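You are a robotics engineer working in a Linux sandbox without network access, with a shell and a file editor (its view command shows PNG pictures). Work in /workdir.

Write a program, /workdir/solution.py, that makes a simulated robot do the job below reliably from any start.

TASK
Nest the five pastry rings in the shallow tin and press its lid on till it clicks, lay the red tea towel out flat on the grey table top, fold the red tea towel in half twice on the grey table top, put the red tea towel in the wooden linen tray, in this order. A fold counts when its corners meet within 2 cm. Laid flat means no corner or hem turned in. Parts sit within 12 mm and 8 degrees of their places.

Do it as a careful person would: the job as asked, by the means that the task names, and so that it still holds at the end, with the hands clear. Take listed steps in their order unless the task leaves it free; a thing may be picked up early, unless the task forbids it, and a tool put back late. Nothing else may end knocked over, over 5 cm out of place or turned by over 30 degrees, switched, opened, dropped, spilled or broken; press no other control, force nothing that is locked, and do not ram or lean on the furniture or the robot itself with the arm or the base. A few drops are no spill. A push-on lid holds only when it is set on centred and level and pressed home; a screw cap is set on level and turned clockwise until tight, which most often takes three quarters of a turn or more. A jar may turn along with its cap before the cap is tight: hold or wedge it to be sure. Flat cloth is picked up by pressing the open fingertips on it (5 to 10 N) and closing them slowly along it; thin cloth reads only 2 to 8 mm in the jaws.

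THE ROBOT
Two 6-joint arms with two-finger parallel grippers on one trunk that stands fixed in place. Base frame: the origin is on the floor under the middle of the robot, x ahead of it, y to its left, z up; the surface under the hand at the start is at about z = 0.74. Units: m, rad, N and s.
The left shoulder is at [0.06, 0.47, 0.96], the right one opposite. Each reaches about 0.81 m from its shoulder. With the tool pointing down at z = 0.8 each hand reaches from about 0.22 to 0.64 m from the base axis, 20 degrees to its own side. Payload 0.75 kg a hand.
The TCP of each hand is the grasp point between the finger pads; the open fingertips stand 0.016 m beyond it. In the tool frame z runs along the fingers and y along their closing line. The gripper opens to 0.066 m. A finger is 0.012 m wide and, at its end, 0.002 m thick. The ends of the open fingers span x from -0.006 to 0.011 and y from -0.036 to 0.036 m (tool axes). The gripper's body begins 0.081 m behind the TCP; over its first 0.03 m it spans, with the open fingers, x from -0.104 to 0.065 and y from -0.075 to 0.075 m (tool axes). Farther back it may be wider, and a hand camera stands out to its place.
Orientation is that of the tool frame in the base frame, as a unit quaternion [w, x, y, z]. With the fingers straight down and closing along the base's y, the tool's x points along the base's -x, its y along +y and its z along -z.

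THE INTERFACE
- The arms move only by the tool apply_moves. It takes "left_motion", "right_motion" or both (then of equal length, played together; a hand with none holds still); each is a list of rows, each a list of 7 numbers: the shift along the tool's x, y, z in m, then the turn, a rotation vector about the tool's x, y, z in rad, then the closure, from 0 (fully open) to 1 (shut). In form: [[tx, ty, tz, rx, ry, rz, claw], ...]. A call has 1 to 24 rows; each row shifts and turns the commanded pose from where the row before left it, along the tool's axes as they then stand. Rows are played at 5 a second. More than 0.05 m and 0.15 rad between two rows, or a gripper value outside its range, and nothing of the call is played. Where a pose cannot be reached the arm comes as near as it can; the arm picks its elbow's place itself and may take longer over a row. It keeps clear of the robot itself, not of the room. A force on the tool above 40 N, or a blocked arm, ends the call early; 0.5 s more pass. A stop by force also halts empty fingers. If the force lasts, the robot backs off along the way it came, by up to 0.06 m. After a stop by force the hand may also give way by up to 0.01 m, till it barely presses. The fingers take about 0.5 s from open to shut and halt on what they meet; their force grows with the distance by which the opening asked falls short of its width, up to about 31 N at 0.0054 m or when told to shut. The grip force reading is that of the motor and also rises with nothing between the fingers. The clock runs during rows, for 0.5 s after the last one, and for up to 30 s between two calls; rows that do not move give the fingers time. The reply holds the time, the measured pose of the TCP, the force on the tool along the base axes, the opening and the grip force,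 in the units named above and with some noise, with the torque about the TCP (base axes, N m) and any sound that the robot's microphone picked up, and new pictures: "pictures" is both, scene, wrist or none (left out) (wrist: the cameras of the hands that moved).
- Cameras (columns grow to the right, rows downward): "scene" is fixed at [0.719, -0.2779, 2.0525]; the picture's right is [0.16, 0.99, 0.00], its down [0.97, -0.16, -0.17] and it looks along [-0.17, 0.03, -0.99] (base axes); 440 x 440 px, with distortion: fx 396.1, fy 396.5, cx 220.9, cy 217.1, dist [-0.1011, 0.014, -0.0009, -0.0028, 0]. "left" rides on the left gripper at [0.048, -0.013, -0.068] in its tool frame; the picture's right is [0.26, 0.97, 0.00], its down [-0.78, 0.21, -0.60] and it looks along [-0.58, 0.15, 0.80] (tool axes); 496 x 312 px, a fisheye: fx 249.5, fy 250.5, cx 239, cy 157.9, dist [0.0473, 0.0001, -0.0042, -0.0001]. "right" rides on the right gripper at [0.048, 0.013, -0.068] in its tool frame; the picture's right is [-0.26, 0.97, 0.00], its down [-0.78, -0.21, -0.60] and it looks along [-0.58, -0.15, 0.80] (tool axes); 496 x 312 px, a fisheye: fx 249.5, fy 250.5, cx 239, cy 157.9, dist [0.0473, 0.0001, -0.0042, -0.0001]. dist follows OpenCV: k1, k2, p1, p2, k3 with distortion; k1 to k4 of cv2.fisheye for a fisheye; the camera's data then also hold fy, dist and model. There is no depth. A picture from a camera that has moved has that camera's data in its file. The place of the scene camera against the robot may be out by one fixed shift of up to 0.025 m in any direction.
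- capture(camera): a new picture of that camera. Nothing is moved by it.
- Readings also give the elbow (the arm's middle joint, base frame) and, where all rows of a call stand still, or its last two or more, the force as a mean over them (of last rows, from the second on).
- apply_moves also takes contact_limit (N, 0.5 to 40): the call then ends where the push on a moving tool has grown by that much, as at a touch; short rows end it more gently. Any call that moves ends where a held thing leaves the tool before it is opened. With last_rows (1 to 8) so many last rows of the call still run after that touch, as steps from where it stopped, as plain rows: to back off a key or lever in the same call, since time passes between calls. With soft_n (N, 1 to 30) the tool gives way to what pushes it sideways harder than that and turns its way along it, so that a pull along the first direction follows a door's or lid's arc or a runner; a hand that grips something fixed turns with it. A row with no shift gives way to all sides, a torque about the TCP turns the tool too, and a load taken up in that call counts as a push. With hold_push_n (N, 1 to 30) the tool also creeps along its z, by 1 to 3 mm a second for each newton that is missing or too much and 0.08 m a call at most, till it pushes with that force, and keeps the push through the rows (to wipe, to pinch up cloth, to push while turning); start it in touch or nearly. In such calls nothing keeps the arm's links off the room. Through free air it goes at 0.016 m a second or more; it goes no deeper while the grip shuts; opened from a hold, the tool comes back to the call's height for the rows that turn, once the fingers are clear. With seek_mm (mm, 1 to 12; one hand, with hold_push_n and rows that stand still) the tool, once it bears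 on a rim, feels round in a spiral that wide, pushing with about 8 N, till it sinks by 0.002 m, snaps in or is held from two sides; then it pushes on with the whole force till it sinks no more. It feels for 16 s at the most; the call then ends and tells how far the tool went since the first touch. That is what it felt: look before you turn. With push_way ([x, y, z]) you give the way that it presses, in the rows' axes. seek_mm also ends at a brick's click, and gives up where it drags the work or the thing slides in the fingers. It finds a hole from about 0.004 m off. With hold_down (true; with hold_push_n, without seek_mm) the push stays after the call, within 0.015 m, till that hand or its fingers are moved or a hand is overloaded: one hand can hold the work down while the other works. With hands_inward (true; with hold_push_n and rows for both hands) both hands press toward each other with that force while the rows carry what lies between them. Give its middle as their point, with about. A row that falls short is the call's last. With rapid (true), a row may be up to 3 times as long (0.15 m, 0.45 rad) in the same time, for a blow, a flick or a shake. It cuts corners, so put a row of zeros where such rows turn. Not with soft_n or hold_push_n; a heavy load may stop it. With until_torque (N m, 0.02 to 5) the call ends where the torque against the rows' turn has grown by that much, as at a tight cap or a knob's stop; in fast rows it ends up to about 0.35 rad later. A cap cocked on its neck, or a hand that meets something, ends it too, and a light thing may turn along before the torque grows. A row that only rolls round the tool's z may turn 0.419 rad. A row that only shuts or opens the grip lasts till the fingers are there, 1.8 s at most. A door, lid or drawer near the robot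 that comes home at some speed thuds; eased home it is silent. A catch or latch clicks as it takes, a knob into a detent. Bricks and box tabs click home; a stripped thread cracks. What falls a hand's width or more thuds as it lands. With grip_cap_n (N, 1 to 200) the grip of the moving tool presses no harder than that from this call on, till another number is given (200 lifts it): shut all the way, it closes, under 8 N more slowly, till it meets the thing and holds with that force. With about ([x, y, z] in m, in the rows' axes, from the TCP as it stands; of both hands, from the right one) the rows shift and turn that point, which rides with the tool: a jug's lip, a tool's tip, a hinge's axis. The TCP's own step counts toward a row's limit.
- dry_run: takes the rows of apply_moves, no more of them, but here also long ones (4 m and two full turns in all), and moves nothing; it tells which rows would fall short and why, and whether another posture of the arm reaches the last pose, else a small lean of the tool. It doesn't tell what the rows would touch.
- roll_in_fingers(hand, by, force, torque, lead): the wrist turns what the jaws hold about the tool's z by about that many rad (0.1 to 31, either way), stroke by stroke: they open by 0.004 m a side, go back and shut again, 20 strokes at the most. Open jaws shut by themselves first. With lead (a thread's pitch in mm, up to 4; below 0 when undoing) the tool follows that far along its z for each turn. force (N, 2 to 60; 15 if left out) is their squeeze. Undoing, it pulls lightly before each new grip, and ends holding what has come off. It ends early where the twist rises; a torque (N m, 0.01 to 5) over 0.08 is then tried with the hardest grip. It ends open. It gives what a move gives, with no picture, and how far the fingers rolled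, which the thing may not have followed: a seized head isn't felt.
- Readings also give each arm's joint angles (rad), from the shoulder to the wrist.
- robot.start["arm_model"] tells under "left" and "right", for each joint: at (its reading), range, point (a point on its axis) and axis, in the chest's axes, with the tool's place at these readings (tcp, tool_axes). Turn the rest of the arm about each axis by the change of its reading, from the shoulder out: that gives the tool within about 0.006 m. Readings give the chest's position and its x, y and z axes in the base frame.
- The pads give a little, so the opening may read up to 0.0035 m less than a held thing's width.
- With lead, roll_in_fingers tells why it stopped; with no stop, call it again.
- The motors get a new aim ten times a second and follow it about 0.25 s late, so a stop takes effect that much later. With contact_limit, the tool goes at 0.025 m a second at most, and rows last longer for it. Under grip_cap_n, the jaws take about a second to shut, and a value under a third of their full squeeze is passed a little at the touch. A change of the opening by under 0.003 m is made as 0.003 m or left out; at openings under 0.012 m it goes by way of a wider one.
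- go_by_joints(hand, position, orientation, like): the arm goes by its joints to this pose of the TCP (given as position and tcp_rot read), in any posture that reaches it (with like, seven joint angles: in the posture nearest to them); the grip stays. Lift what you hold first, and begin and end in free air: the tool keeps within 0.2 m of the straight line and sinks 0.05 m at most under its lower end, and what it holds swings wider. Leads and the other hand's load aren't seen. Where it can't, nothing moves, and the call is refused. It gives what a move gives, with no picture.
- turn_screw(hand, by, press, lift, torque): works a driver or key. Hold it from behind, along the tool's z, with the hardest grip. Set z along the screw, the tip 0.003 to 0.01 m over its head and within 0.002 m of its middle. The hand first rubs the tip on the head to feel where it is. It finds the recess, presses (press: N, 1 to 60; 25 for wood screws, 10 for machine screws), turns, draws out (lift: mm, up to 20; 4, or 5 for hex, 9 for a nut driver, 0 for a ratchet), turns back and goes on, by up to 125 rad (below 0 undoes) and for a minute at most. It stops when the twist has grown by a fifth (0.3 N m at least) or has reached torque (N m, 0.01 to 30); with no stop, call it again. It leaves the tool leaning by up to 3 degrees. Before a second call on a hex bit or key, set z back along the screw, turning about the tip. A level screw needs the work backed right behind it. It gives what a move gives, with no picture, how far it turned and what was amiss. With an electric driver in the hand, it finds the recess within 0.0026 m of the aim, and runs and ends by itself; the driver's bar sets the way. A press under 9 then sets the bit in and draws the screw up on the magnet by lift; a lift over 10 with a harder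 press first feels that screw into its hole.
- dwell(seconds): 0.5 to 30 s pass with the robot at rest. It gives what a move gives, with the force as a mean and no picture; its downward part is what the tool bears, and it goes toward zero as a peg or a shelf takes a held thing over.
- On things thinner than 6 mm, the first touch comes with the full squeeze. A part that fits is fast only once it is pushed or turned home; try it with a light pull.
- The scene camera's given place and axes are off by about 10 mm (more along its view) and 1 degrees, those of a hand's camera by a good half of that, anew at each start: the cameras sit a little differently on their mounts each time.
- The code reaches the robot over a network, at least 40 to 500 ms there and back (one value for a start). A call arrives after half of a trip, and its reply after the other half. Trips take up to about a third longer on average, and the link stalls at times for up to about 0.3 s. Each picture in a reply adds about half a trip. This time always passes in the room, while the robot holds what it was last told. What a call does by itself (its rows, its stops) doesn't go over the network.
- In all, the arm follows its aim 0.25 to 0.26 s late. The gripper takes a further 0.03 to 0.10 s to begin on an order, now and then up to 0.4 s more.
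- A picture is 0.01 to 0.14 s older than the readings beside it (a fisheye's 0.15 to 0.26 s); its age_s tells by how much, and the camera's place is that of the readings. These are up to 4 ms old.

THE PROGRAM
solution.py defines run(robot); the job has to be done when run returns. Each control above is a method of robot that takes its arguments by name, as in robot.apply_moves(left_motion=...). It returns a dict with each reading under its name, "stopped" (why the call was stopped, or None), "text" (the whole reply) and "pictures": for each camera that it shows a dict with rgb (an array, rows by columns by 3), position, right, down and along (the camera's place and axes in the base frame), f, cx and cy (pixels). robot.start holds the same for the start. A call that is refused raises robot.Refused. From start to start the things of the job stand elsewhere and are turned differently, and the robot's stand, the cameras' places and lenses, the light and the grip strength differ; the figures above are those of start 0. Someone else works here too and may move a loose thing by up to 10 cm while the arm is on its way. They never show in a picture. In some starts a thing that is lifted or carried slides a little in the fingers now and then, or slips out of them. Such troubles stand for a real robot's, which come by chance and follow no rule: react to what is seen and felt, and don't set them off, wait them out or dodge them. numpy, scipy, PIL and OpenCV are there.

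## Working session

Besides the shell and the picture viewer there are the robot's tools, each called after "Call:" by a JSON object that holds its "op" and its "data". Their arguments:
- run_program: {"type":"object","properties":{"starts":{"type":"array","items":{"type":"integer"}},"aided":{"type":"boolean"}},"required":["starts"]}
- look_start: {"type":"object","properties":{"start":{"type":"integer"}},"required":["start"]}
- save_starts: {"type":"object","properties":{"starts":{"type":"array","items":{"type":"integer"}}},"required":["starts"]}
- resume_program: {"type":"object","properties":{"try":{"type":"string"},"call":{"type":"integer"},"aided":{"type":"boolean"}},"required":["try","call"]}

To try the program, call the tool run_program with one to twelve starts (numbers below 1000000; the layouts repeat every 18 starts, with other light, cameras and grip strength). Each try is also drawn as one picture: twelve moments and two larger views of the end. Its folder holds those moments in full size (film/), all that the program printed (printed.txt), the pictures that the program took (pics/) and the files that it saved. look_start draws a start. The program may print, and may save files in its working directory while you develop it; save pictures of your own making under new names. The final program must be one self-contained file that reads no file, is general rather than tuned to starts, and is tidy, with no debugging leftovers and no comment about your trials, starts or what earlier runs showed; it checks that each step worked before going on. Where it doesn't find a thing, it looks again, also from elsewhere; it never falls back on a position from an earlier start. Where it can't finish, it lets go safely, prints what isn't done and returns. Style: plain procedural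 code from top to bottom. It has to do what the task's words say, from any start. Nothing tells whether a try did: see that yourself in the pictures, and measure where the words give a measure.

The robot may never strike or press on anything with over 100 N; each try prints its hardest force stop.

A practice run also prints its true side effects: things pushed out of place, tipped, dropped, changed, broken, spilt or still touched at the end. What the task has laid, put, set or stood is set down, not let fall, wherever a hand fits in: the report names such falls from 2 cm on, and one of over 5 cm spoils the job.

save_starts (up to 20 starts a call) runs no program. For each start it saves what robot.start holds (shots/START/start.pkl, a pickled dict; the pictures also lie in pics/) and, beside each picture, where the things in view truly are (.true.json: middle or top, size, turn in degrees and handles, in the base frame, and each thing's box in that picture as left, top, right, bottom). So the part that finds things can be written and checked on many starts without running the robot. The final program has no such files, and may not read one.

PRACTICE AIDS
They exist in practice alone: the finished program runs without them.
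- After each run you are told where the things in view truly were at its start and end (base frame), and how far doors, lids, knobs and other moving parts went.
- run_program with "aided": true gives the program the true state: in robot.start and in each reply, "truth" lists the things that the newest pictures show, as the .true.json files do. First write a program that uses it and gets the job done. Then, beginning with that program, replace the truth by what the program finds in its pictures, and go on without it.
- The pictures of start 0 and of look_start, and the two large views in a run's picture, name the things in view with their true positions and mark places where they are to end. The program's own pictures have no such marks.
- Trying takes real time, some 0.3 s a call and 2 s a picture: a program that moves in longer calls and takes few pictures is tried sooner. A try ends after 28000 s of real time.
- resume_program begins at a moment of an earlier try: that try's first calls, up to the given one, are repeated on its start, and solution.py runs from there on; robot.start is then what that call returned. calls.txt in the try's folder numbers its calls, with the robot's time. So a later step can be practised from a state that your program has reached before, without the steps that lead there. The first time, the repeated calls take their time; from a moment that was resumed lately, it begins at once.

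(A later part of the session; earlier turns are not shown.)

```bash
cd /workdir && cat src/70_cloth.py
```

```text
# ---------------------------------------------------------------- seeing the towel

TOWEL = np.array([0.51, 0.35])
CHECK = 0.039               # one red and one white stripe of its print
CLOTH_TOP = TABLE + 0.003


def cloth_pixels(view, points, step):
    """For points of a level plane: whether this picture shows them, and whether it shows the towel there."""
    uv = project(view, points)
    t, light = sample(view['tint'], uv), np.exp(sample(view['shade'], uv)[..., 1]) - 25
    redness = cv2.GaussianBlur(t[..., 0] + 0.6 * t[..., 1], (0, 0), 0.0008 / step)
    seen = sample(view['free'], uv) > 0.99
    red = cv2.morphologyEx(((redness > 0.33) & seen & (t[..., 1] > -0.45)).astype(np.uint8), cv2.MORPH_OPEN, disc(1))
    near = seen & (cv2.dilate(red, disc(int(0.022 / step))) > 0)
    grey = near & (np.abs(redness) < 0.04)
    table = np.percentile(light[grey], 60) if grey.any() else 0
    pale = near & (redness > 0.05) & (t[..., 1] > -0.17) & (light > 1.06 * table)
    cloth = cv2.morphologyEx(((red > 0) | pale).astype(np.uint8), cv2.MORPH_CLOSE, disc(int(0.004 / step)))
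    cloth = cv2.morphologyEx(ndimage.binary_fill_holes(cloth).astype(np.uint8), cv2.MORPH_OPEN, disc(int(0.002 / step)))
    dark = cv2.dilate(((light < 0.45 * table) & (cloth == 0)).astype(np.uint8), disc(2))
    return seen & (dark == 0), cloth


def chart(views, low, high, z=CLOTH_TOP, step=0.001):
    """A map of a level plane: 1 on the towel, 0 off it and 0.5 where no picture tells."""
    points = plane(low, high, z, step)
    total, weights = 0.5e-9, 1e-9
    for view in views:
        seen, cloth = cloth_pixels(view, points, step)
        ray = view['place'] - points
        weight = seen * (ray[..., 2] / norm(ray) ** 3) ** 2
        total, weights = total + weight * cloth, weights + weight
    return dict(points=points, step=step, cloth=(total / weights).astype(np.float32))


def on_chart(plan, points):
    return sample(plan['cloth'], ((points[..., :2] - plan['points'][0, 0, :2]) / plan['step'])[..., ::-1], 0.5)


def find_corner(plan, guess, inward, radius=0.04):
    """The towel's corner near this place that opens about this way: its tip, its middle heading and a score."""
    plan = dict(plan, cloth=cv2.GaussianBlur(plan['cloth'], (0, 0), 0.0015 / plan['step']))
    along = np.arange(0.004, 0.05, 0.003)[:, None]

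    def score(tip, first, last):
        total = 0
        for way, side in ((first, 90), (last, -90)):
            hem = tip[..., None, :] + along * level(way)
            for offset in (0.003, 0.012, -0.003, -0.012):
                total = total + np.sign(offset) * on_chart(plan, hem + offset * level(way + side)).mean(-1) / 4
        return total

    tips = plane(guess - radius, guess + radius, plan['points'][0, 0, 2], 0.003).reshape(-1, 3)
    ways = inward + np.arange(-48, 49, 8)
    scores = np.array([score(tips, way - 45, way + 45) for way in ways])
    i, j = np.unravel_index(scores.argmax(), scores.shape)
    start = np.r_[1000 * tips[j, :2], ways[i] - 45, ways[i] + 45]
    fit = minimize(lambda x: 2e-4 * (x[3] - x[2] - 90) ** 2 - score(at_height(x / 1000, 0), x[2], x[3]), start,
                   method='Nelder-Mead', options=dict(initial_simplex=np.r_[[start], start + 3 * np.eye(4)], xatol=0.1))
    keep_chart(plan, [(at_height(fit.x / 1000, tips[0, 2]), fit.x[2:].mean(), -fit.fun)])  # dev
    return at_height(fit.x / 1000, tips[0, 2]), fit.x[2:].mean(), -fit.fun


def match_print(view, guess, inward, z, choices, radius, pin=None):
    """The corner whose checks fit the picture best: its misfit, its tip, its middle heading and its first stripes.
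    choices: for both hems, anticlockwise, whether the first stripe along the other one is red (0) or white (0.5).
    With a pin, only the top layer just within that point counts, and the corner is where it would lie flat."""
    step, size = 0.001, 0.06 if pin is None else 0.1
    points = plane(guess - radius - size, guess + radius + size + step / 2, z, step)
    pixels = project(view, points)
    weight = (sample(view['free'], pixels) > 0.99).astype(np.float32)
    if pin is not None:
        away = (points - pin)[..., :2]
        weight *= (away @ level(inward)[:2] > 0.004) * np.exp(-0.5 * (norm(away) / 0.03) ** 2)
    red = np.clip(sample(view['tint'][..., 0] + 0.6 * view['tint'][..., 1], pixels) / 0.5, 0, 1.4)
    patch = plane((-size, -size), (size + step / 2,) * 2, 0, step)
    best = (np.inf,)
    for way in inward + np.arange(-12, 13, 3):
        u, v = (patch @ level(way + side) for side in (-45, 45))
        window = (np.minimum(u, v) > -0.015) & (np.maximum(u, 0) + np.maximum(v, 0) < size) if pin is None else np.minimum(u, v) > 0.002
        window = (window & (norm(patch) < size)).astype(np.float32)
        for stripes in choices:
            a, b = ((w / CHECK + first) % 1 < 0.5 for w, first in zip((u, v), stripes))
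            model = cv2.GaussianBlur(((0.2 + 0.8 * (a | b) + 0.4 * (a & b)) * (np.minimum(u, v) > 0)).astype(np.float32), (0, 0), 1)
            misfit = sum(cv2.matchTemplate(weight * image, window * kernel, cv2.TM_CCORR) for image, kernel in
                         ((red ** 2 - 0.15, 1), (red, -2 * model), (1, model ** 2)))
            misfit = 0.15 + misfit / (window.sum() if pin is None else max(weight.sum(), 1))
            i, j = np.unravel_index(misfit.argmin(), misfit.shape)
            if misfit[i, j] < best[0]:
                best = (misfit[i, j], points[i + len(patch) // 2, j + len(patch) // 2], way, stripes)
    misfit, tip, way, stripes = best
    if pin is not None:
        tip = at_height(pin + rot_z(np.radians(inward - way)) @ (tip - pin), z)
    return misfit, tip, way, stripes


def towel_outline(plan):
    """The points of the largest patch of towel on a map."""
    labels, count = ndimage.label(plan['cloth'] > 0.6)
    sizes = np.bincount(labels.ravel())[1:]
    if not count or sizes.max() * plan['step'] ** 2 < 0.01:
        raise Trouble('the towel was not found')
    return plan['points'][labels == 1 + sizes.argmax()]


def outermost(points, way):
    return points[np.argmax(points @ level(way))]


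def find_back(views):
    """How far ahead the table top is clear: up to the first shadow and edge that run across it."""
    points = plane((0.66, -0.32), (0.86, 0.04), TABLE, 0.002)
    shade = mosaic(views, points, lambda view: view['shade'][..., 2])
    edges = np.median(np.abs(shade[4:] - shade[:-4]) * (shade[4:] * shade[:-4] > 0), axis=1)
    return points[2 + np.argmax(np.r_[edges[:-1] > 0.045, True]), 0, 0] + 0.018


# ---------------------------------------------------------------- handling cloth

PAD = np.array([PAD_X, 0.0, TIP])       # the middle between the fingertips, in the tool's axes
REST = {'left': (np.array([0.30, 0.24, 0.97]), hand_axes(-40)), 'right': (np.array([0.30, -0.40, 0.97]), hand_axes(20))}


def tips(h):
    p, R = tool(h)
    return p + R @ PAD


def posed(point, R):
    """The tool pose with the fingertips at this point."""
    return point - R @ PAD, R


def leaning(point, yaw, toward, degrees):
    """The tool pose with the fingertips at this point, swung toward a heading."""
    return posed(point, rot(np.radians(degrees) * np.cross(level(toward), UP)) @ hand_axes(yaw))


def reaching(h, point, yaw, room=0.1):
    """The tool pose with the fingertips at this point and this heading, leaning no more than the joints' room needs."""
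    outward, best = level(heading(point - shoulder(h))), (-np.inf, None)
    near = norm((point - shoulder(h))[:2]) < 0.6 and point[0] < 0.3
    for tilt in np.radians(np.arange(0, 112, 2)):
        z = np.sin(tilt) * (level(180) if near and point[2] < 0.9 else outward) - np.cos(tilt) * UP
        y = unit(np.cross(level(yaw), z))
        R = np.array([np.cross(y, z), y, z]).T
        best = max(best, (slack(h, point - R @ PAD, R), (point - R @ PAD, R)), key=lambda choice: choice[0])
        if best[0] > room:
            break
    return best[1]


def rest_hand(h):
    fly(h, REST[h], 0.9, claw=0)


def overhead_pose(h, point, distance, yaw):
    """A pose from which the hand's camera sees a point as nearly from straight above as the arm allows."""
    choices = []
    for turn in (0, -20, 20, -40, 40):
        for tilt in range(-25, 41, 5):
            R = hand_axes(yaw + turn, tilt)
            choices.append((abs(turn) / 40 + (tilt + 25) / 20, (viewing(h, point, R, distance), R), []))
    return handiest(h, choices)


def look_from(poses):
    reply = fly_both(poses, 0.83, claw=0, rest=2, pictures='wrist')
    return {h: look(h, reply) for h in poses}


def corner_in(view, guess, inward, z=CLOTH_TOP):
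    S['charted'] = view  # dev
    return find_corner(chart([view], guess - 0.11, guess + 0.11, z), guess, inward)


def see_corners(guesses):
    """Each hand looks closely at a corner, given as (place, heading inward, heading of the hand)."""
    S['close up'] = look_from({h: overhead_pose(h, place + 0.02 * level(inward), 0.19, yaw)
                               for h, (place, inward, yaw) in guesses.items()})
    keep(S.get('tag'), S['close up'].values())  # dev
    return {h: corner_in(S['close up'][h], place, inward, place[2]) for h, (place, inward, _) in guesses.items()}


def bear_down(poses, force):
    """Lower the aims below these poses until each tool bears so many newtons more than in free air.
    The soft joints would let the fingertips slide away from the shoulder, so the aims also come in."""
    aims, lowering = {h: p.copy() for h, (p, R) in poses.items()}, list(poses)
    for _ in range(10):
        travel({h: [(aims[h], poses[h][1])] for h in lowering}, speed=0.07)
        for h in list(lowering):
            missing = min(force + 3.5 - S['reading'][h + '_contact_force'][2], 8)
            outward = at_height(aims[h] - shoulder(h), 0)
            if missing < 1.5 or h in S['adrift']:
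                lowering.remove(h)
            else:
                astray = at_height(tips(h) - poses[h][0] - poses[h][1] @ PAD, 0)
                aims[h] = aims[h] - 0.6 * astray - missing * (0.0006 * unit(outward) + (0.0002 + 0.003 * outward @ outward) * UP)
        if not lowering:
            break
    return aims


def slide(strokes, force=5):
    """Press the shut fingertips on the cloth and draw it along the table, each hand from a start to an end."""
    ways = {h: [reaching(h, start + t * (end - start), 0) for t in (0.0, 0.5, 1.0)] for h, (start, end) in strokes.items()}
    fly_both({h: (way[0][0] + 0.03 * UP, way[0][1]) for h, way in ways.items()}, 0.81, claw=1)
    aims = bear_down({h: way[0] for h, way in ways.items()}, force)
    travel({h: [(p + aims[h] - way[0][0], R) for p, R in way[1:]] for h, way in ways.items()}, speed=0.08)
    travel({h: [(tool(h)[0] + 0.04 * UP, tool(h)[1])] for h in ways})


def work_jaws(hands, widths):
    """Take the fingers through these openings, one a row. The hands stir a little so that no row waits."""
    stirs = [0.001 * (k % 2) * UP for k in range(len(widths))][::-1]
    play({h: [(S['command'][h][0] + stir, S['command'][h][1]) for stir in stirs] for h in hands},
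         {h: [claw_for(w) for w in widths] for h in hands})


def squeeze(hands):
    """Fingers that halt early on cloth are opened a little and shut again until they hold it firmly."""
    for _ in range(3):
        weak = [h for h in hands if S['reading'][h + '_grip_force'] < 14]
        if not weak:
            break
        work_jaws(weak, [max(0.0035, *(gap(h) + 0.0005 for h in weak))] * 2)
        work_jaws(weak, [0.0] * 2)


def has_cloth(h):
    return 0.0008 < gap(h) < 0.012


def pinching_pose(h, point, inward, side):
    """The fingertips round this point, closing along a heading; the hand leans along the ridge if it has to."""
    choices = []
    for tilt in range(-40, 46, 5):
        p, R = posed(point, hand_axes(inward + side, tilt))
        choices.append((abs(tilt) / 20, (p, R), [p - 0.012 * UP, p - [0.012, 0, 0]]))
    return handiest(h, choices)


def fingertips(h, inward):
    """The ends of the outer and the inner finger."""
    across = tool(h)[1][:, 1] * np.sign(tool(h)[1][:, 1] @ inward) * (gap(h) / 2 + 0.001)
    return tips(h) - across, tips(h) + across


def rocked(pose, inward, angle):
    """A pose turned about its fingertips; a positive angle lowers the outer finger."""
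    R = rot(angle * np.cross(inward, UP)) @ pose[1]
    return pose[0] + (pose[1] - R) @ PAD, R


def set_fingers(poses, inward, width, force):
    """Press the open fingertips down so that both bear. Returns by how much the inner one stands higher."""
    def rock(angles):
        play({h: [rocked(S['command'][h], inward[h], angle)] for h, angle in angles.items()})
        return {h: np.array(fingertips(h, inward[h]))[:, 2] for h in poses}

    fly_both({h: (p + 0.045 * UP, R) for h, (p, R) in poses.items()}, 0.81, claw=claw_for(width))
    settle_both({h: (p + 0.025 * UP, R) for h, (p, R) in poses.items()})
    bear_down(poses, force)
    on_outer = rock({h: 0.06 for h in poses})
    heights = rock({h: -0.12 for h in poses})
    steps = {h: heights[h][1] - on_outer[h][0] for h in poses}
    for _ in range(4):
        misses = {h: (steps[h] + 0.0002 + heights[h][0] - heights[h][1]) / (width + 0.002) for h in poses}
        if max(np.abs(list(misses.values()))) < 0.005:
            break
        heights = rock(misses)
    return steps


def scrape(poses, inward, width):
    """Pinch up all layers at an edge: the inner finger pins them, the outer one pushes their hems along the table.
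    Returns whether every hand holds cloth."""
    steps = set_fingers(poses, inward, width, 7)
    pins = {h: fingertips(h, inward[h])[1] for h in poses}
    start, lead = dict(S['command']), {h: 0.003 * inward[h] for h in poses}
    widths = np.linspace(width, 0.012, 11)
    for first in (1, 6):
        paths = {}
        for h in poses:
            step = np.clip(steps[h], 0.0, 0.005)
            paths[h] = [rocked((start[h][0] + lead[h] + inward[h] * (width - w) / 2, start[h][1]), inward[h],
                               step / (max(w, 0.016) + 0.002) - step / (width + 0.002)) for w in widths[first:first + 5]]
            paths[h].append((paths[h][-1][0] - 0.001 * UP, paths[h][-1][1]))
        if play(paths, {h: [claw_for(w) for w in widths[first - 1:first + 5]] for h in poses})['stopped']:
            return False
        for h in poses:
            lead[h] = lead[h] + 0.7 * ((pins[h] - fingertips(h, inward[h])[1]) @ inward[h]) * inward[h]
    work_jaws(poses, [0.0, 0.0])
    squeeze(poses)
    S['adrift'].clear()
    travel({h: [posed(tips(h) + 0.025 * UP, R)] for h, (p, R) in poses.items()}, speed=0.08)
    print('scraped', mm(list(steps.values())), [(h, gap(h), S['reading'][h + '_grip_force']) for h in poses])  # dev
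    return all(has_cloth(h) for h in poses)


def grip_corners(guesses, facing):
    """Both hands pinch up a near corner across its diagonal. Returns the corners as they lay."""
    width = 0.054
    for _ in range(6):
        found = see_corners(guesses)
        print('corners', S.get('tag'), seen(found)); pairs(S.get('tag'))  # dev
        guesses = {h: (at_height(tip, guesses[h][0][2]), *guesses[h][1:]) for h, (tip, _, _) in found.items()}
        too_near = {h: tip + 0.05 * level(way) for h, (tip, way, _) in found.items() if tip[0] < 0.232}
        if too_near:
            slide({h: (start, start + [0.255 - found[h][0][0], 0, 0]) for h, start in too_near.items()})
        elif scrape({h: pinching_pose(h, at_height(tip, CLOTH_TOP) + (width / 2 - 0.004) * level(way), way, facing[h] + 45 * SIDE[h])
                     for h, (tip, way, _) in found.items()}, {h: level(way) for h, (_, way, _) in found.items()}, width):
            S['facing'] = facing
            return {h: tip for h, (tip, _, _) in found.items()}
        else:
            release()
    raise Trouble('a corner of the towel could not be pinched up')


def turn_on_table(middle, goal, turn, radius):
    """Two fingertips press the folded towel and turn it (degrees) while its middle slides to a goal."""
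    def pose(h, t):
        across = 105 + (t - 0.5) * turn
        place = at_height(middle + [1 - (1 - t) ** 2, t ** 3, 0] * (goal - middle), CLOTH_TOP)
        return reaching(h, place + SIDE[h] * (radius + min(0.002, 0.01 * t)) * level(across), across - 100 + 20 * SIDE[h])

    fly_both({h: (pose(h, 0)[0] + 0.04 * UP, pose(h, 0)[1]) for h in HANDS}, 0.81, claw=1)
    stages = np.linspace(0, 1, int(abs(turn) / 35) + 2)
    for first, last in zip(stages, stages[1:]):
        ways = {h: [pose(h, t) for t in np.linspace(first, last, 5)] for h in HANDS}
        aims = bear_down({h: way[0] for h, way in ways.items()}, 6)
        travel({h: [(p + aims[h] - way[0][0], R) for p, R in way[1:]] for h, way in ways.items()}, speed=0.08)
    travel({h: [(tool(h)[0] + 0.04 * UP, tool(h)[1])] for h in HANDS})


def holding_poses(marks, half, room):
    """Poses of both hands that hold an edge, for marks (x, y, z and the heading across the edge) of its middle."""
    return {h: [reaching(h, np.array(middle) + half * level(ahead + 90 * SIDE[h]), ahead + S['facing'][h], room)
                for *middle, ahead in marks] for h in HANDS}


def check_hold():
    if not all(has_cloth(h) for h in HANDS):
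        raise Trouble('the towel slipped out of the fingers')


def carry(marks, half, room=0.1, **options):
    """Take the edge that both hands hold through these marks, the hands ending twice half apart."""
    across = tips('left') - tips('right')
    marks = np.array([[*(tips('left') + tips('right')) / 2, heading(across) - 90], *marks])
    dense = np.concatenate([np.linspace(a, b, int(max(norm(b[:3] - a[:3]) / 0.04, abs(b[3] - a[3]) / 15)) + 2)[1:]
                            for a, b in zip(marks, marks[1:])])
    travel(holding_poses(dense, half, room), **{'speed': 0.2, **options})
    check_hold()


def sweep(marks, half, room):
    """Take the held edge through these marks quickly, one a row."""
    paths = {}
    for h, poses in holding_poses(marks, half, room).items():
        q = [read_joints(h)] + [joints_for(h, *pose) for pose in poses]
        paths[h] = [forward(h, b + friction_lead(h, b, (b - a) / 0.01)) for a, b in zip(q, q[1:])]
    play(paths, rapid=True)


def release(hands=HANDS):
    jaws({h: 0.05 for h in hands}, rows=3)
    travel({h: [(tool(h)[0] + 0.08 * UP, tool(h)[1])] for h in hands}, speed=0.12)
```

```bash
cd /workdir && cat src/85_fold.py
```

```text
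# ---------------------------------------------------------------- folding the towel and putting it away

def laying_pose(h, point, ahead, share=1.0):
    """The pose of a hand that has taken its corner this share of the way over. The hand turns as the corner does,
    and ends leaning so that its outer finger rises as it opens."""
    lean = rot(np.radians(10 * share) * np.cross(level(ahead + 45 * SIDE[h]), UP))
    return handiest(h, [(tilt / 20 + (90 - twist) / 8,
                         posed(point, lean @ hand_axes(ahead + S['facing'][h] + twist * SIDE[h] * share, tilt)), [])
                        for tilt in range(0, 50, 5) for twist in (90, 80, 70)])


def stripes_at(h, hems):
    """The first stripes of a far corner in the order of match_print, from those at its end and at its side."""
    return [hems if h == 'left' else hems[::-1]]


def take_over(length, lower):
    """Draw the held edge in and take it over the far one. lower: the first stripes of the far corners that have any.
    Returns the heading of the fold and the far corners."""
    across = at_height(tips('left') - tips('right'), 0)
    ahead, half = heading(across) - 90, norm(across) / 2 + 0.002
    way, middle = level(ahead), (tips('left') + tips('right')) / 2
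    rise = 0.625 * length - 0.054
    back = middle - (min(tips(h)[0] for h in HANDS) - 0.215) * way
    carry([(*((middle + back) / 2)[:2], TABLE + rise / 2, ahead), (*back[:2], TABLE + rise, ahead),
           (*back[:2], TABLE + 0.77 * rise, ahead)], half, speed=0.15)
    pairs('drawn in'); mark('drawn in')  # dev
    reach = 0.64 * length
    starts = {h: tips(h) for h in HANDS}
    poses = {h: [laying_pose(h, at_height(starts[h] + share * (reach - 0.033) * way, TABLE + z), ahead, share)
                 for share, z in ((0.25, 0.72 * rise), (0.5, 0.59 * rise), (0.78, 0.09))] for h in HANDS}
    reply = travel(poses, speed=0.12, rest=2, pictures='wrist')
    check_hold()
    guesses = {h: at_height(starts[h] + reach * way + 0.032 * level(ahead + 90 * SIDE[h]), CLOTH_TOP) for h in HANDS}
    keep('half over ' + S['tag'], [look(h, reply) for h in HANDS])  # dev
    found = {h: match_print(look(h, reply), guesses[h], ahead - 135 * SIDE[h], CLOTH_TOP, stripes_at(h, hems), 0.04)
             for h, hems in lower.items()}
    print('far corners', {h: (round(float(f[0]), 3), mm(f[1]), mm(f[1] - guesses[h]), round(f[2])) for h, f in found.items()}); pairs('half over')  # dev
    return ahead, {h: found[h][1] if h in found else guesses[h] + found['right'][1] - guesses['right'] for h in HANDS}


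def set_down(ahead, corners, upper, lower, height):
    """Set the held corners on the far ones, and shift them until the checks of both layers agree."""
    inward = {h: ahead - 135 * SIDE[h] for h in HANDS}
    aims = {h: at_height(corners[h] + TAIL * level(inward[h]) - 0.003 * level(ahead), TABLE + height) for h in HANDS}
    travel({h: [laying_pose(h, aims[h] - 0.012 * level(ahead) + 0.04 * UP, ahead, 0.95)] for h in HANDS}, speed=0.12)
    for attempt in range(4):
        settle_both({h: laying_pose(h, aims[h] + 0.009 * UP, ahead) for h in HANDS}, within=0.002, speed=0.06)
        bear_down({h: laying_pose(h, aims[h], ahead) for h in HANDS}, 3)
        check_hold()
        misses = {}
        for h in upper:
            view, pin = look(h), tips(h)
            below = match_print(view, corners[h], inward[h], pin[2] - 0.004, stripes_at(h, lower[h]), 0.008)
            above = match_print(view, pin - TAIL * level(inward[h]), inward[h], pin[2], stripes_at(h, upper[h]), 0.018, pin)
            misses[h] = at_height(below[1] - above[1], 0)
            keep('down %s %d' % (S['tag'], attempt), [dict(view, below=below, above=above, pin=pin)])  # dev
            print('down', h, 'z', mm(pin[2] - TABLE), 'off', mm(pin - aims[h])[:2], 'below %.3f' % below[0], mm(below[1] - corners[h])[:2], 'above %.3f' % above[0], mm(above[1] - pin)[:2], round(above[2] - inward[h]), 'miss', mm(misses[h])[:2])  # dev
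        misses.setdefault('left', misses['right'])
        pairs('down'); mark('down')  # dev
        if max(norm(miss) for miss in misses.values()) < 0.003 or attempt == 3:
            break
        travel({h: [(tool(h)[0] + 0.009 * UP, tool(h)[1])] for h in HANDS}, speed=0.06)
        aims = {h: at_height(tips(h) + misses[h], aims[h][2]) for h in HANDS}


def unroll(ahead):
    """Open with the inner fingers pinning the cloth, then comb the curled corners out with them and pat them flat."""
    width, out = 0.036, {h: level(ahead + 45 * SIDE[h]) for h in HANDS}
    pins = {h: tool(h) for h in HANDS}
    across = {h: R[:, 1] * np.sign(R[:, 1] @ out[h]) for h, (p, R) in pins.items()}
    widths = np.linspace(0, width, 6)[1:]
    play({h: [(S['command'][h][0] + w / 2 * across[h], S['command'][h][1]) for w in widths] for h in HANDS},
         {h: [claw_for(w) for w in (*widths[1:], width)] for h in HANDS})
    pairs('opened'); snap('opened ' + S['tag'], *HANDS)  # dev
    pins = {h: (p + width / 2 * across[h], R) for h, (p, R) in pins.items()}
    settle_both({h: (p + 0.007 * UP, R) for h, (p, R) in pins.items()}, within=0.002, speed=0.06)
    travel({h: [(p + 0.007 * UP + 0.033 * out[h], R)] for h, (p, R) in pins.items()}, speed=0.05)
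    pairs('combed'); snap('combed ' + S['tag'], *HANDS)  # dev
    bear_down({h: (p + 0.033 * out[h], R) for h, (p, R) in pins.items()}, 4)
    pairs('patted')  # dev
    travel({h: [(tool(h)[0] + 0.06 * UP, tool(h)[1])] for h in HANDS})


def first_fold(corners):
    """Take the near edge of the flat towel over to the far one."""
    S['tag'] = 'fold 1'  # dev
    near = grip_corners({h: (corners[k], -45 * SIDE[h], 0) for k, h in enumerate(HANDS)}, {'left': -135, 'right': 135})
    end, side = match_print(S['close up']['right'], near['right'], 45, CLOTH_TOP, [(0, 0), (0, 0.5), (0.5, 0), (0.5, 0.5)], 0.01)[3]
    S['stripes'] = end, side
    print('stripes', end, side); pairs('scraped 1'); mark('scraped 1')  # dev
    upper = {'left': (end, 0.5 - side), 'right': (end, side)}
    lower = {'left': (0.5 - end, 0.5 - side), 'right': (0.5 - end, side)}
    ahead, far = take_over(TOWEL[0], lower)
    set_down(ahead, far, upper, lower, 0.005)
    unroll(ahead)
    pairs('FOLD1'); mark('fold 1'); S['tag'] = 'after 1'  # dev
    see_corners({h: (far[h], ahead - 135 * SIDE[h], 0) for h in HANDS})  # dev
    return (far['left'] + far['right']) / 2 - TOWEL[0] / 4 * level(ahead), ahead


def find_folded(guess, ahead):
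    """The middle of the folded towel, the heading of its edges that lies nearest to ahead, and its size."""
    rest_hand('left')
    views = table_views([(guess[0] + 0.05, guess[1] + 0.03, 20), (guess[0] - 0.05, guess[1] - 0.03, 0)], 0.33)
    keep('folded', views)  # dev
    outline = towel_outline(chart(views, guess - 0.26, guess + 0.26, TABLE + 0.008, 0.002))
    (x, y), size, angle = cv2.minAreaRect((1000 * outline[:, :2]).astype(np.float32))
    quarter = round((ahead - angle) / 90)
    size = np.array(size)[::-1 if quarter % 2 else 1] / 1000
    print('folded', round(x), round(y), size, angle + 90 * quarter)  # dev
    return np.array([x / 1000, y / 1000, CLOTH_TOP]), angle + 90 * quarter, size


def turn_folded(middle, ahead, goal, way, radius):
    """Turn the folded towel on the table until it has its middle at the goal and its heading ahead has become way."""
    for _ in range(3):
        turn_on_table(middle, goal, way - ahead, radius)
        middle, found, size = find_folded(goal, way)
        ahead = found if size[0] < size[1] else found + 90 * np.sign(ahead - way)
        pairs('turned')  # dev
        if abs(ahead - way) < 12 and norm(middle - goal) < 0.035:
            return middle, ahead, size
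    raise Trouble('the folded towel could not be turned')


def second_fold(middle, ahead):
    """Turn the doubled towel so that its right edge is near, and take that over to the far one."""
    S['tag'] = 'fold 2'  # dev
    middle, across, size = turn_folded(middle, ahead, np.array([0.44, S['lane'] + 0.045, CLOTH_TOP]), -82, 0.105)
    mark('turned')  # dev
    ahead = across + 90
    grip_corners({h: (middle - size[1] / 2 * level(ahead) - SIDE[h] * size[0] / 2 * level(across) + 0.005 * UP * (h == 'left'),
                      ahead - 45 * SIDE[h], -30) for h in HANDS}, {'left': -135, 'right': -45})
    pairs('scraped 2'); mark('scraped 2')  # dev
    side, end = S['stripes']
    upper, lower = {'right': (end, 0.5 - side)}, {'right': (0.5 - end, side)}
    ahead, far = take_over(TOWEL[1], lower)
    set_down(ahead, far, upper, lower, 0.008)
    unroll(ahead)
    stack('FOLD2'); mark('fold 2'); S['tag'] = 'after 2'  # dev
    see_corners({'right': (far['right'], ahead + 135, 0)})  # dev
    return (far['left'] + far['right']) / 2 - TOWEL[1] / 4 * level(ahead), ahead


def put_away(middle, ahead):
    """Turn the towel's spine to the tray, draw the tray back, and lift the towel into it by the spine."""
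    h, width, lift = 'right', 0.058, 0.1
    yaw = (S['tray home'][1] + 90) % 180 - 90
    middle, inward, size = turn_folded(middle, ahead, np.array([0.41, S['lane'] + 0.05, CLOTH_TOP]), yaw + 90, 0.095)
    stack('spun'); mark('spun')  # dev
    for _ in range(3):
        astray = S['tray home'][0][1] - S['tray'][0][1]
        if abs(astray) < 0.015:
            break
        draw_tray(S['tray'], astray)
        S['tray'] = find_tray()
    for _ in range(3):
        middle, inward, size = find_folded(middle, inward)
        if scrape({h: pinching_pose(h, middle - (size[0] / 2 + 0.004 - width / 2) * level(inward), inward, -90)},
                  {h: level(inward)}, width):
            break
        release([h])
    else:
        raise Trouble('the folded towel could not be pinched up')
    stack('gripped'); mark('gripped')  # dev
    yaw = (S['tray'][1] + 90) % 180 - 90
    start, end = tips(h), S['tray'][0] - 0.052 * level(yaw + 90)
    travel({h: [reaching(h, at_height(start + t * (end - start), TABLE + z), yaw)
                for t, z in ((0.06, lift), (0.45, lift), (0.82, 0.9 * lift), (0.95, 0.045), (1.0, 0.022))]}, speed=0.1)
    work_jaws([h], [0.05] * 4)
    travel({h: [(tool(h)[0] + 0.08 * UP, tool(h)[1])]}, speed=0.1)
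    stack('TRAY'); mark('in tray')  # dev
    keep('tray', table_views([(*S['tray'][0][:2], 0)], 0.3))  # dev
```

```bash
cd /workdir && cat src/80_towel.py && cat exp/dev.py
```

```text
# ---------------------------------------------------------------- spreading the towel

HALF_GRIP = 0.146           # half the distance of the hands that hold a short edge by its corners
TAIL = 0.046                # how far from its tip a corner is pinched


def table_views(places, distance=0.33):
    return [look_from({'right': overhead_pose('right', at_height(place, TABLE), distance, yaw)})['right']
            for *place, yaw in places]


def find_tray():
    for shift in (0.0, 0.06):
        views = table_views([(0.42, -0.58, 0), (0.52 - shift, -0.42 - shift, 10), (0.33 + shift, -0.36 - shift, 10)])
        tray = find_slab(TRAY, views, (0.1, -0.9), (0.8, -0.05))
        if tray:
            print('tray', tray[:2])  # dev
            return tray
    raise Trouble('the linen tray was not found')


def draw_tray(tray, distance):
    """Draw the tray so far to the left (or, below 0, to the right) with the fingertips inside its leading wall."""
    middle, yaw, _ = tray
    way = level(yaw + 90) * np.sign(level(yaw + 90)[1] * distance)
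    start = at_height(middle + (TRAY[1] / 2 - 0.025) * way, TABLE + 0.017)
    end = start + 0.017 * way + [0, distance, 0]
    first, last = (reaching('right', point, 0) for point in (start, end))
    fly('right', first, 0.84, claw=1)
    travel({'right': [reaching('right', start + 0.017 * way, 0), last]}, speed=0.06)
    travel({'right': [(last[0] - 0.008 * way, last[1]), (last[0] - 0.008 * way + 0.07 * UP, last[1])]}, speed=0.1)


def clear_lane():
    """Choose where the towel is to lie, beside the board, and draw the tray out of the way."""
    left = min(*slab_corners(S['board'])[:, 1], S['things']['tin'][0][1] - 0.036, 0.11)
    S['lane'] = left - 0.03 - TOWEL[1] / 2
    S['tray home'] = S['tray'] = find_tray()
    for _ in range(3):
        overlap = slab_corners(S['tray'])[:, 1].max() - (S['lane'] - TOWEL[1] / 2 - 0.045)
        if overlap < 0:
            return
        draw_tray(S['tray'], -overlap - 0.014)
        S['tray'] = find_tray()
    raise Trouble('the tray would not move aside')


def survey_lane():
    y = S['lane']
    views = table_views([(0.32, y + 0.08, 10), (0.62, y + 0.1, 30), (0.64, y - 0.1, 10), (0.36, y - 0.08, 0)], 0.3)
    S['charted'] = views  # dev
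    return views, chart(views, (0.16, y - 0.3), (0.84, y + 0.26), step=0.002)


def draw_out_corners(corners):
    """Draw the two near corners of the crumpled towel apart so that they lie flat."""
    for h in ('right', 'left'):
        tip, inward, _ = see_corners({h: (corners[h], -45 * SIDE[h], 0)})[h]
        corners[h] = np.array([0.248, S['lane'] + 0.16 * SIDE[h], CLOTH_TOP])
        slide({h: (tip + 0.022 * level(inward), corners[h] + 0.022 * level(inward))})
        if h == 'right':
            move(h, *overhead_pose(h, corners[h], 0.19, 0))


def swing_out(near):
    """Swing the hanging towel away from the robot, and draw it back until it lies flat with its near edge here."""
    y, far, room = S['lane'], near + 0.40, 0.5
    while slack('left', *reaching('left', np.array([far, y + HALF_GRIP, TABLE + 0.49]), 45, room)) < 0.14:
        far -= 0.005
    carry([(0.32, y, TABLE + 0.15, 0)], HALF_GRIP)
    carry([(far - 0.28, y, TABLE + 0.51, 0)], HALF_GRIP, room, rest=8)
    stroke = [(0.19, 0.51), (0.095, 0.505), (0.008, 0.495), (0.0, 0.49), (0.003, 0.47), (0.02, 0.41), (0.06, 0.34), (0.11, 0.28)]
    sweep([(far - back, y, TABLE + z, 0) for back, z in stroke], HALF_GRIP, room)
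    towel_truth('swung far %.3f' % far)  # dev
    carry([(near + 0.13, y, TABLE + 0.13, 0), (near + 0.045, y, TABLE + 0.05, 0), (near + 0.03, y, TABLE + 0.03, 0),
           (near + 0.04, y, TABLE + 0.02, 0)], HALF_GRIP, speed=0.12)
    release()


def smooth_near_corners(near):
    """Stroke the near corners outward to take out what the pinch has left."""
    found = see_corners({h: (np.array([near, S['lane'] + 0.165 * SIDE[h], CLOTH_TOP]), -45 * SIDE[h], 0) for h in HANDS})
    spare = np.clip(TOWEL[1] - norm(found['left'][0] - found['right'][0]), 0, 0.04)
    towel_truth('spare %.3f' % spare)  # dev
    if spare > 0.008:
        starts = {h: tip + 0.025 * level(way) for h, (tip, way, _) in found.items()}
        slide({h: (start, start + [0, (spare / 2 + 0.006) * SIDE[h], 0]) for h, start in starts.items()}, force=4)


def measure_flat(plan):
    """The four corners of the towel, from the near left one round, and whether it lies flat between them."""
    outline = towel_outline(plan)
    found = [find_corner(plan, outermost(outline, way + 180), way, 0.03) for way in (-45, 45, 135, -135)]
    corners = np.array([tip for tip, _, _ in found])
    sides = norm(corners - np.roll(corners, -1, axis=0))
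    filled = [on_chart(plan, tip + np.array([[0.011], [0.015]]) * level(way)).min() for tip, way, _ in found]
    area = len(outline) * plan['step'] ** 2 / TOWEL.prod()
    print('flat?', corners[:, :2].round(3).tolist(), 'sides', sides.round(3), 'filled', np.round(filled, 2), 'area %.2f' % area, 'scores', np.round([f[2] for f in found], 2))  # dev
    return corners, bool(np.all(sides > TOWEL[[1, 0, 1, 0]] - 0.025) and min(filled) > 0.4 and area > 0.94)


def spread_towel():
    """Lay the towel out flat. Returns its corners."""
    S['tag'] = 'flatten'  # dev
    views, plan = survey_lane()
    near = np.clip(find_back(views) - TOWEL[0] - 0.035, 0.225, 0.25)
    for _ in range(3):
        outline = towel_outline(plan)
        corners = {h: outermost(outline, 135 * SIDE[h]) for h in HANDS}
        if norm(corners['left'] - corners['right']) < 0.28:
            draw_out_corners(corners)
        grip_corners({h: (corners[h], -45 * SIDE[h], 0) for h in HANDS}, {'left': 45, 'right': -45})
        swing_out(near)
        smooth_near_corners(near)
        rest_hand('left')
        _, plan = survey_lane()
        towel_truth('flat near %.3f' % near)  # dev
        corners, flat = measure_flat(plan)
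        if flat:
            return corners
    raise Trouble('the towel would not lie flat')


# ---- development harness
import pickle, time, os
np.set_printoptions(precision=4, suppress=True, linewidth=200)
LOG = []
_call = call
def call(control, **arguments):
    if S['reading']['clock'] > S.get('limit', 1e9): raise RuntimeError('time limit')
    S.setdefault('heard', '')
    reply = _call(control, **arguments)
    if reply.get('heard'): print('HEARD', reply['heard'])
    if control != 'capture':
        S['n'] = S.get('n', 0) + 1
    LOG.append(dict(control=control, n=S.get('n', 0), r={k: v for k, v in reply.items() if k != 'text'}, cmd=dict(S['command']), claw=dict(S['claw']), tag=S.get('tag', '')))
    return reply
def save(name='state'):
    pickle.dump({k: v for k, v in S.items() if k != 'robot'}, open(name + '.pkl', 'wb'))
    print('saved', name, 'at call', S.get('n'), 'clock', S['reading']['clock'])
def savelog():
    pickle.dump(LOG, open('log.pkl', 'wb'))
def restore(robot, path):
    S.update(pickle.load(open(path, 'rb')))
    S['robot'] = robot
    S['reading'] = {**S['reading'], **robot.start}
def show(h, p=None, tag=''):
    P, R = tool(h)
    r = S['reading']
    print(tag, h, r['clock'], 'at', P, '' if p is None else 'err %s' % np.round((P - p) * 1000, 1), 'F', r[h + '_contact_force'], 'gap', gap(h), r[h + '_grip_force'])
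def truth():
    r = call('capture', camera='scene')
    return {t['name']: t for t in r['truth']}
def start_number():
    return int(os.getcwd().split('start')[-1].split('_')[0])
def quick(robot):
    begin(robot)
    path = '/workdir/cal/%d.pkl' % start_number()
    if os.path.exists(path):
        S.update(pickle.load(open(path, 'rb')))
        return False
    S['views'] = survey()
    pickle.dump({k: S[k] for k in ('errors', 'mount', 'fingers', 'views')}, open(path, 'wb'))
    return True
def towel_truth(tag=''):
    t = truth().get('red tea towel')
    if t is None:
        print(tag, 'towel not in view'); return None
    c = np.array(t['own_corners'])
    print(tag, 'towel', c.round(3).tolist(), 'open', t['lies_open'], 'top', t['top_z'], 'sides', norm(c - np.roll(c, -1, 0)).round(3), {k: v for k, v in t.items() if k not in ('own_corners', 'corners', 'name', 'box', 'lies_open', 'top_z', 'centre')})
    return c
import builtins, sys
def print(*a, **k):
    if os.path.basename(os.path.dirname(os.getcwd())) == 'runs':
        with open('out.txt', 'a') as f: builtins.print('[%s]' % S.get('reading', {}).get('clock', 0), *a, file=f)
    else:
        builtins.print(*a, **k)
def rejoin(robot, folder):
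    restore(robot, '/workdir/runs/%s/state.pkl' % folder)
    log = pickle.load(open('/workdir/runs/%s/log.pkl' % folder, 'rb'))
    entry = [l for l in log if l['control'] != 'capture' and l['r'].get('clock', 0) <= robot.start['clock'] + 0.01][-1]
    S['command'], S['claw'], S['adrift'] = dict(entry['cmd']), dict(entry['claw']), set()
    S['reading'] = {**S['reading'], **entry['r'], **robot.start}
    print('rejoined at', entry['r']['clock'], robot.start['clock'])
def tname(n): return {'tin':'shallow tin','lid':'deep tin lid'}.get(n,n+' pastry ring')
def trace(what, name, pose, score, views, *more):
    T = {t['name']: t for t in S['reading'].get('truth', [])}.get(tname(name))
    print(what, name, 'score %.2f' % score, 'foot', (pose[0] * 1000).round(1), 'tilt %.1f' % degrees_between(pose[1], UP), '' if T is None else 'true %s %s' % (((middle_of(name, pose) - T['centre']) * 1000).round(), T['tilt']), *more)
    S.setdefault('trace', []).append(dict(what=what, name=name, pose=pose, score=score, clock=S['reading']['clock'], others=others_than(name), held=S['held'], views=[{k: v[k] for k in v if k not in ('tint', 'shade', 'free', 'with held', *RINGS)} for v in views]))
def save(name='state'):
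    slim = lambda v: {k: v[k] for k in v if k not in ('tint', 'shade', 'free', 'with held', *RINGS)}
    pickle.dump({k: ([slim(x) for x in v] if k in ('views', 'pics', 'over') else v) for k, v in S.items() if k != 'robot'}, open(name + '.pkl', 'wb'))
    print('saved', name, 'at call', S.get('n'), 'clock', S['reading']['clock'])
def keep_chart(plan, corners=()):
    views = S.get('charted'); views = views if isinstance(views, list) else [views]
    P = plan['points']; best = np.zeros(P.shape[:2]); im = np.zeros(P.shape[:2] + (3,), np.uint8)
    for v in views:
        uv = project(v, P); d = v['place'] - P; w = ((sample(v['free'], uv) > 0.99) + 1e-3) * d[..., 2] / norm(d) ** 3
        m = w > best; im[m] = sample(v['rgb'], uv)[m]; best = np.maximum(best, w)
    im = im[:, :, ::-1].copy(); c = (plan['cloth'] > 0.55).astype(np.uint8)
    im[(c - cv2.erode(c, disc(1))) > 0] = (0, 255, 0)
    for tip, way, sc in corners:
        for an in (way - 45, way + 45):
            cv2.line(im, *[tuple((((q[:2] - P[0, 0, :2]) / plan['step'])[::-1]).round().astype(int).tolist()) for q in (tip, tip + 0.05 * level(an))], (255, 255, 0), 1)
    im = np.ascontiguousarray(im[::-1, ::-1])
    cv2.putText(im, '%d ' % S['reading']['clock'] + ' '.join('%.2f' % c[2] for c in corners), (3, 14), 0, 0.45, (0, 255, 255), 1)
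    S.setdefault('charts', []).append(im)
def prepare(robot):
    quick(robot)
    S['grey'] = {h: table_tint([v for v in S['views'] if v['hand'] == h]) for h in HANDS}
    for v in S['views']: develop(v)
def towel_truth(tag=''):
    if 'truth' not in S['robot'].start: return None
    t = truth().get('red tea towel')
    if t is None:
        print(tag, 'towel not in view'); return None
    c = np.array(t['own_corners'])
    print(tag, 'towel', c.round(3).tolist(), 'open', t['lies_open'], 'top', t['top_z'])
    return c
def skip_rings():
    S['board'] = find_slab(BOARD, S['views'], (0.1, -0.1), (0.7, 0.5))
    import json, glob
    for f in glob.glob('/workdir/shots/%d/pics/*.true.json' % (start_number() % 18)) + glob.glob('/workdir/shots/%d/pics/*.true.json' % (start_number() % 18 + 18)):
        for t in json.load(open(f))['things']:
            if t['name'] == 'shallow tin': S['things']['tin'] = (np.array(t['centre']), UP)
def save(name='state'):
    slim = lambda v: {k: v[k] for k in v if k not in ('tint', 'shade', 'free', 'with held', *RINGS)}
    pickle.dump({k: ([slim(x) for x in v] if k in ('views', 'pics', 'over') else v) for k, v in S.items() if k not in ('robot', 'charted')}, open(name + '.pkl', 'wb'))
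    print('saved', name, 'at call', S.get('n'), 'clock', S['reading']['clock'])
def pairs(tag):
    if 'truth' not in S['robot'].start: return None
    t = truth().get('red tea towel')
    if t is None: print(tag, 'not seen'); return
    c = np.array(t['own_corners']); mm = lambda v: (v * 1000).round().astype(int).tolist()
    print(tag, 'A-D', mm(c[0] - c[3]), 'B-C', mm(c[1] - c[2]), 'C', mm(c[2]), 'D', mm(c[3]), 'top', t['top_z'], 'open', t['lies_open'], 'spread', round(1000 * max(norm(a - b) for a in c for b in c)))
    S.setdefault('pairs', []).append((tag, S['reading']['clock'], c, {h: tips(h) for h in HANDS}))
    return c
def mark(name):
    print('MARK', name, S['reading']['clock'])
import traceback
mm = lambda v: (np.asarray(v) * 1000).round().astype(int).tolist()
def keep(tag, views):
    for v in views: S.setdefault('pics', []).append(dict(v, clock=S['reading']['clock'], tag=tag))
def snap(tag, *hands): keep(tag, [look(h) for h in hands])
def stack(tag):
    c = pairs(tag)
    if c is not None: print('STACK', tag, 'A,B,C from D', mm(c - c[3])[:3], 'spread', round(1000 * max(norm(a - b) for a in c for b in c)), 'xy', round(1000 * max(norm((a - b)[:2]) for a in c for b in c)))
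    return c
def seen(found): return {h: (f[0].round(4).tolist(), round(f[1]), round(float(f[2]), 2)) for h, f in found.items()}
def save(name='state'):
    slim = lambda v: {k: v[k] for k in v if k not in ('tint', 'shade', 'free', 'with held', *RINGS)}
    pickle.dump({k: ([slim(x) for x in v] if k in ('views', 'pics', 'over') else v) for k, v in S.items() if k not in ('robot', 'charted', 'close up')}, open(name + '.pkl', 'wb'))
    print('saved', name, 'at call', S.get('n'), 'clock', S['reading']['clock'])
```

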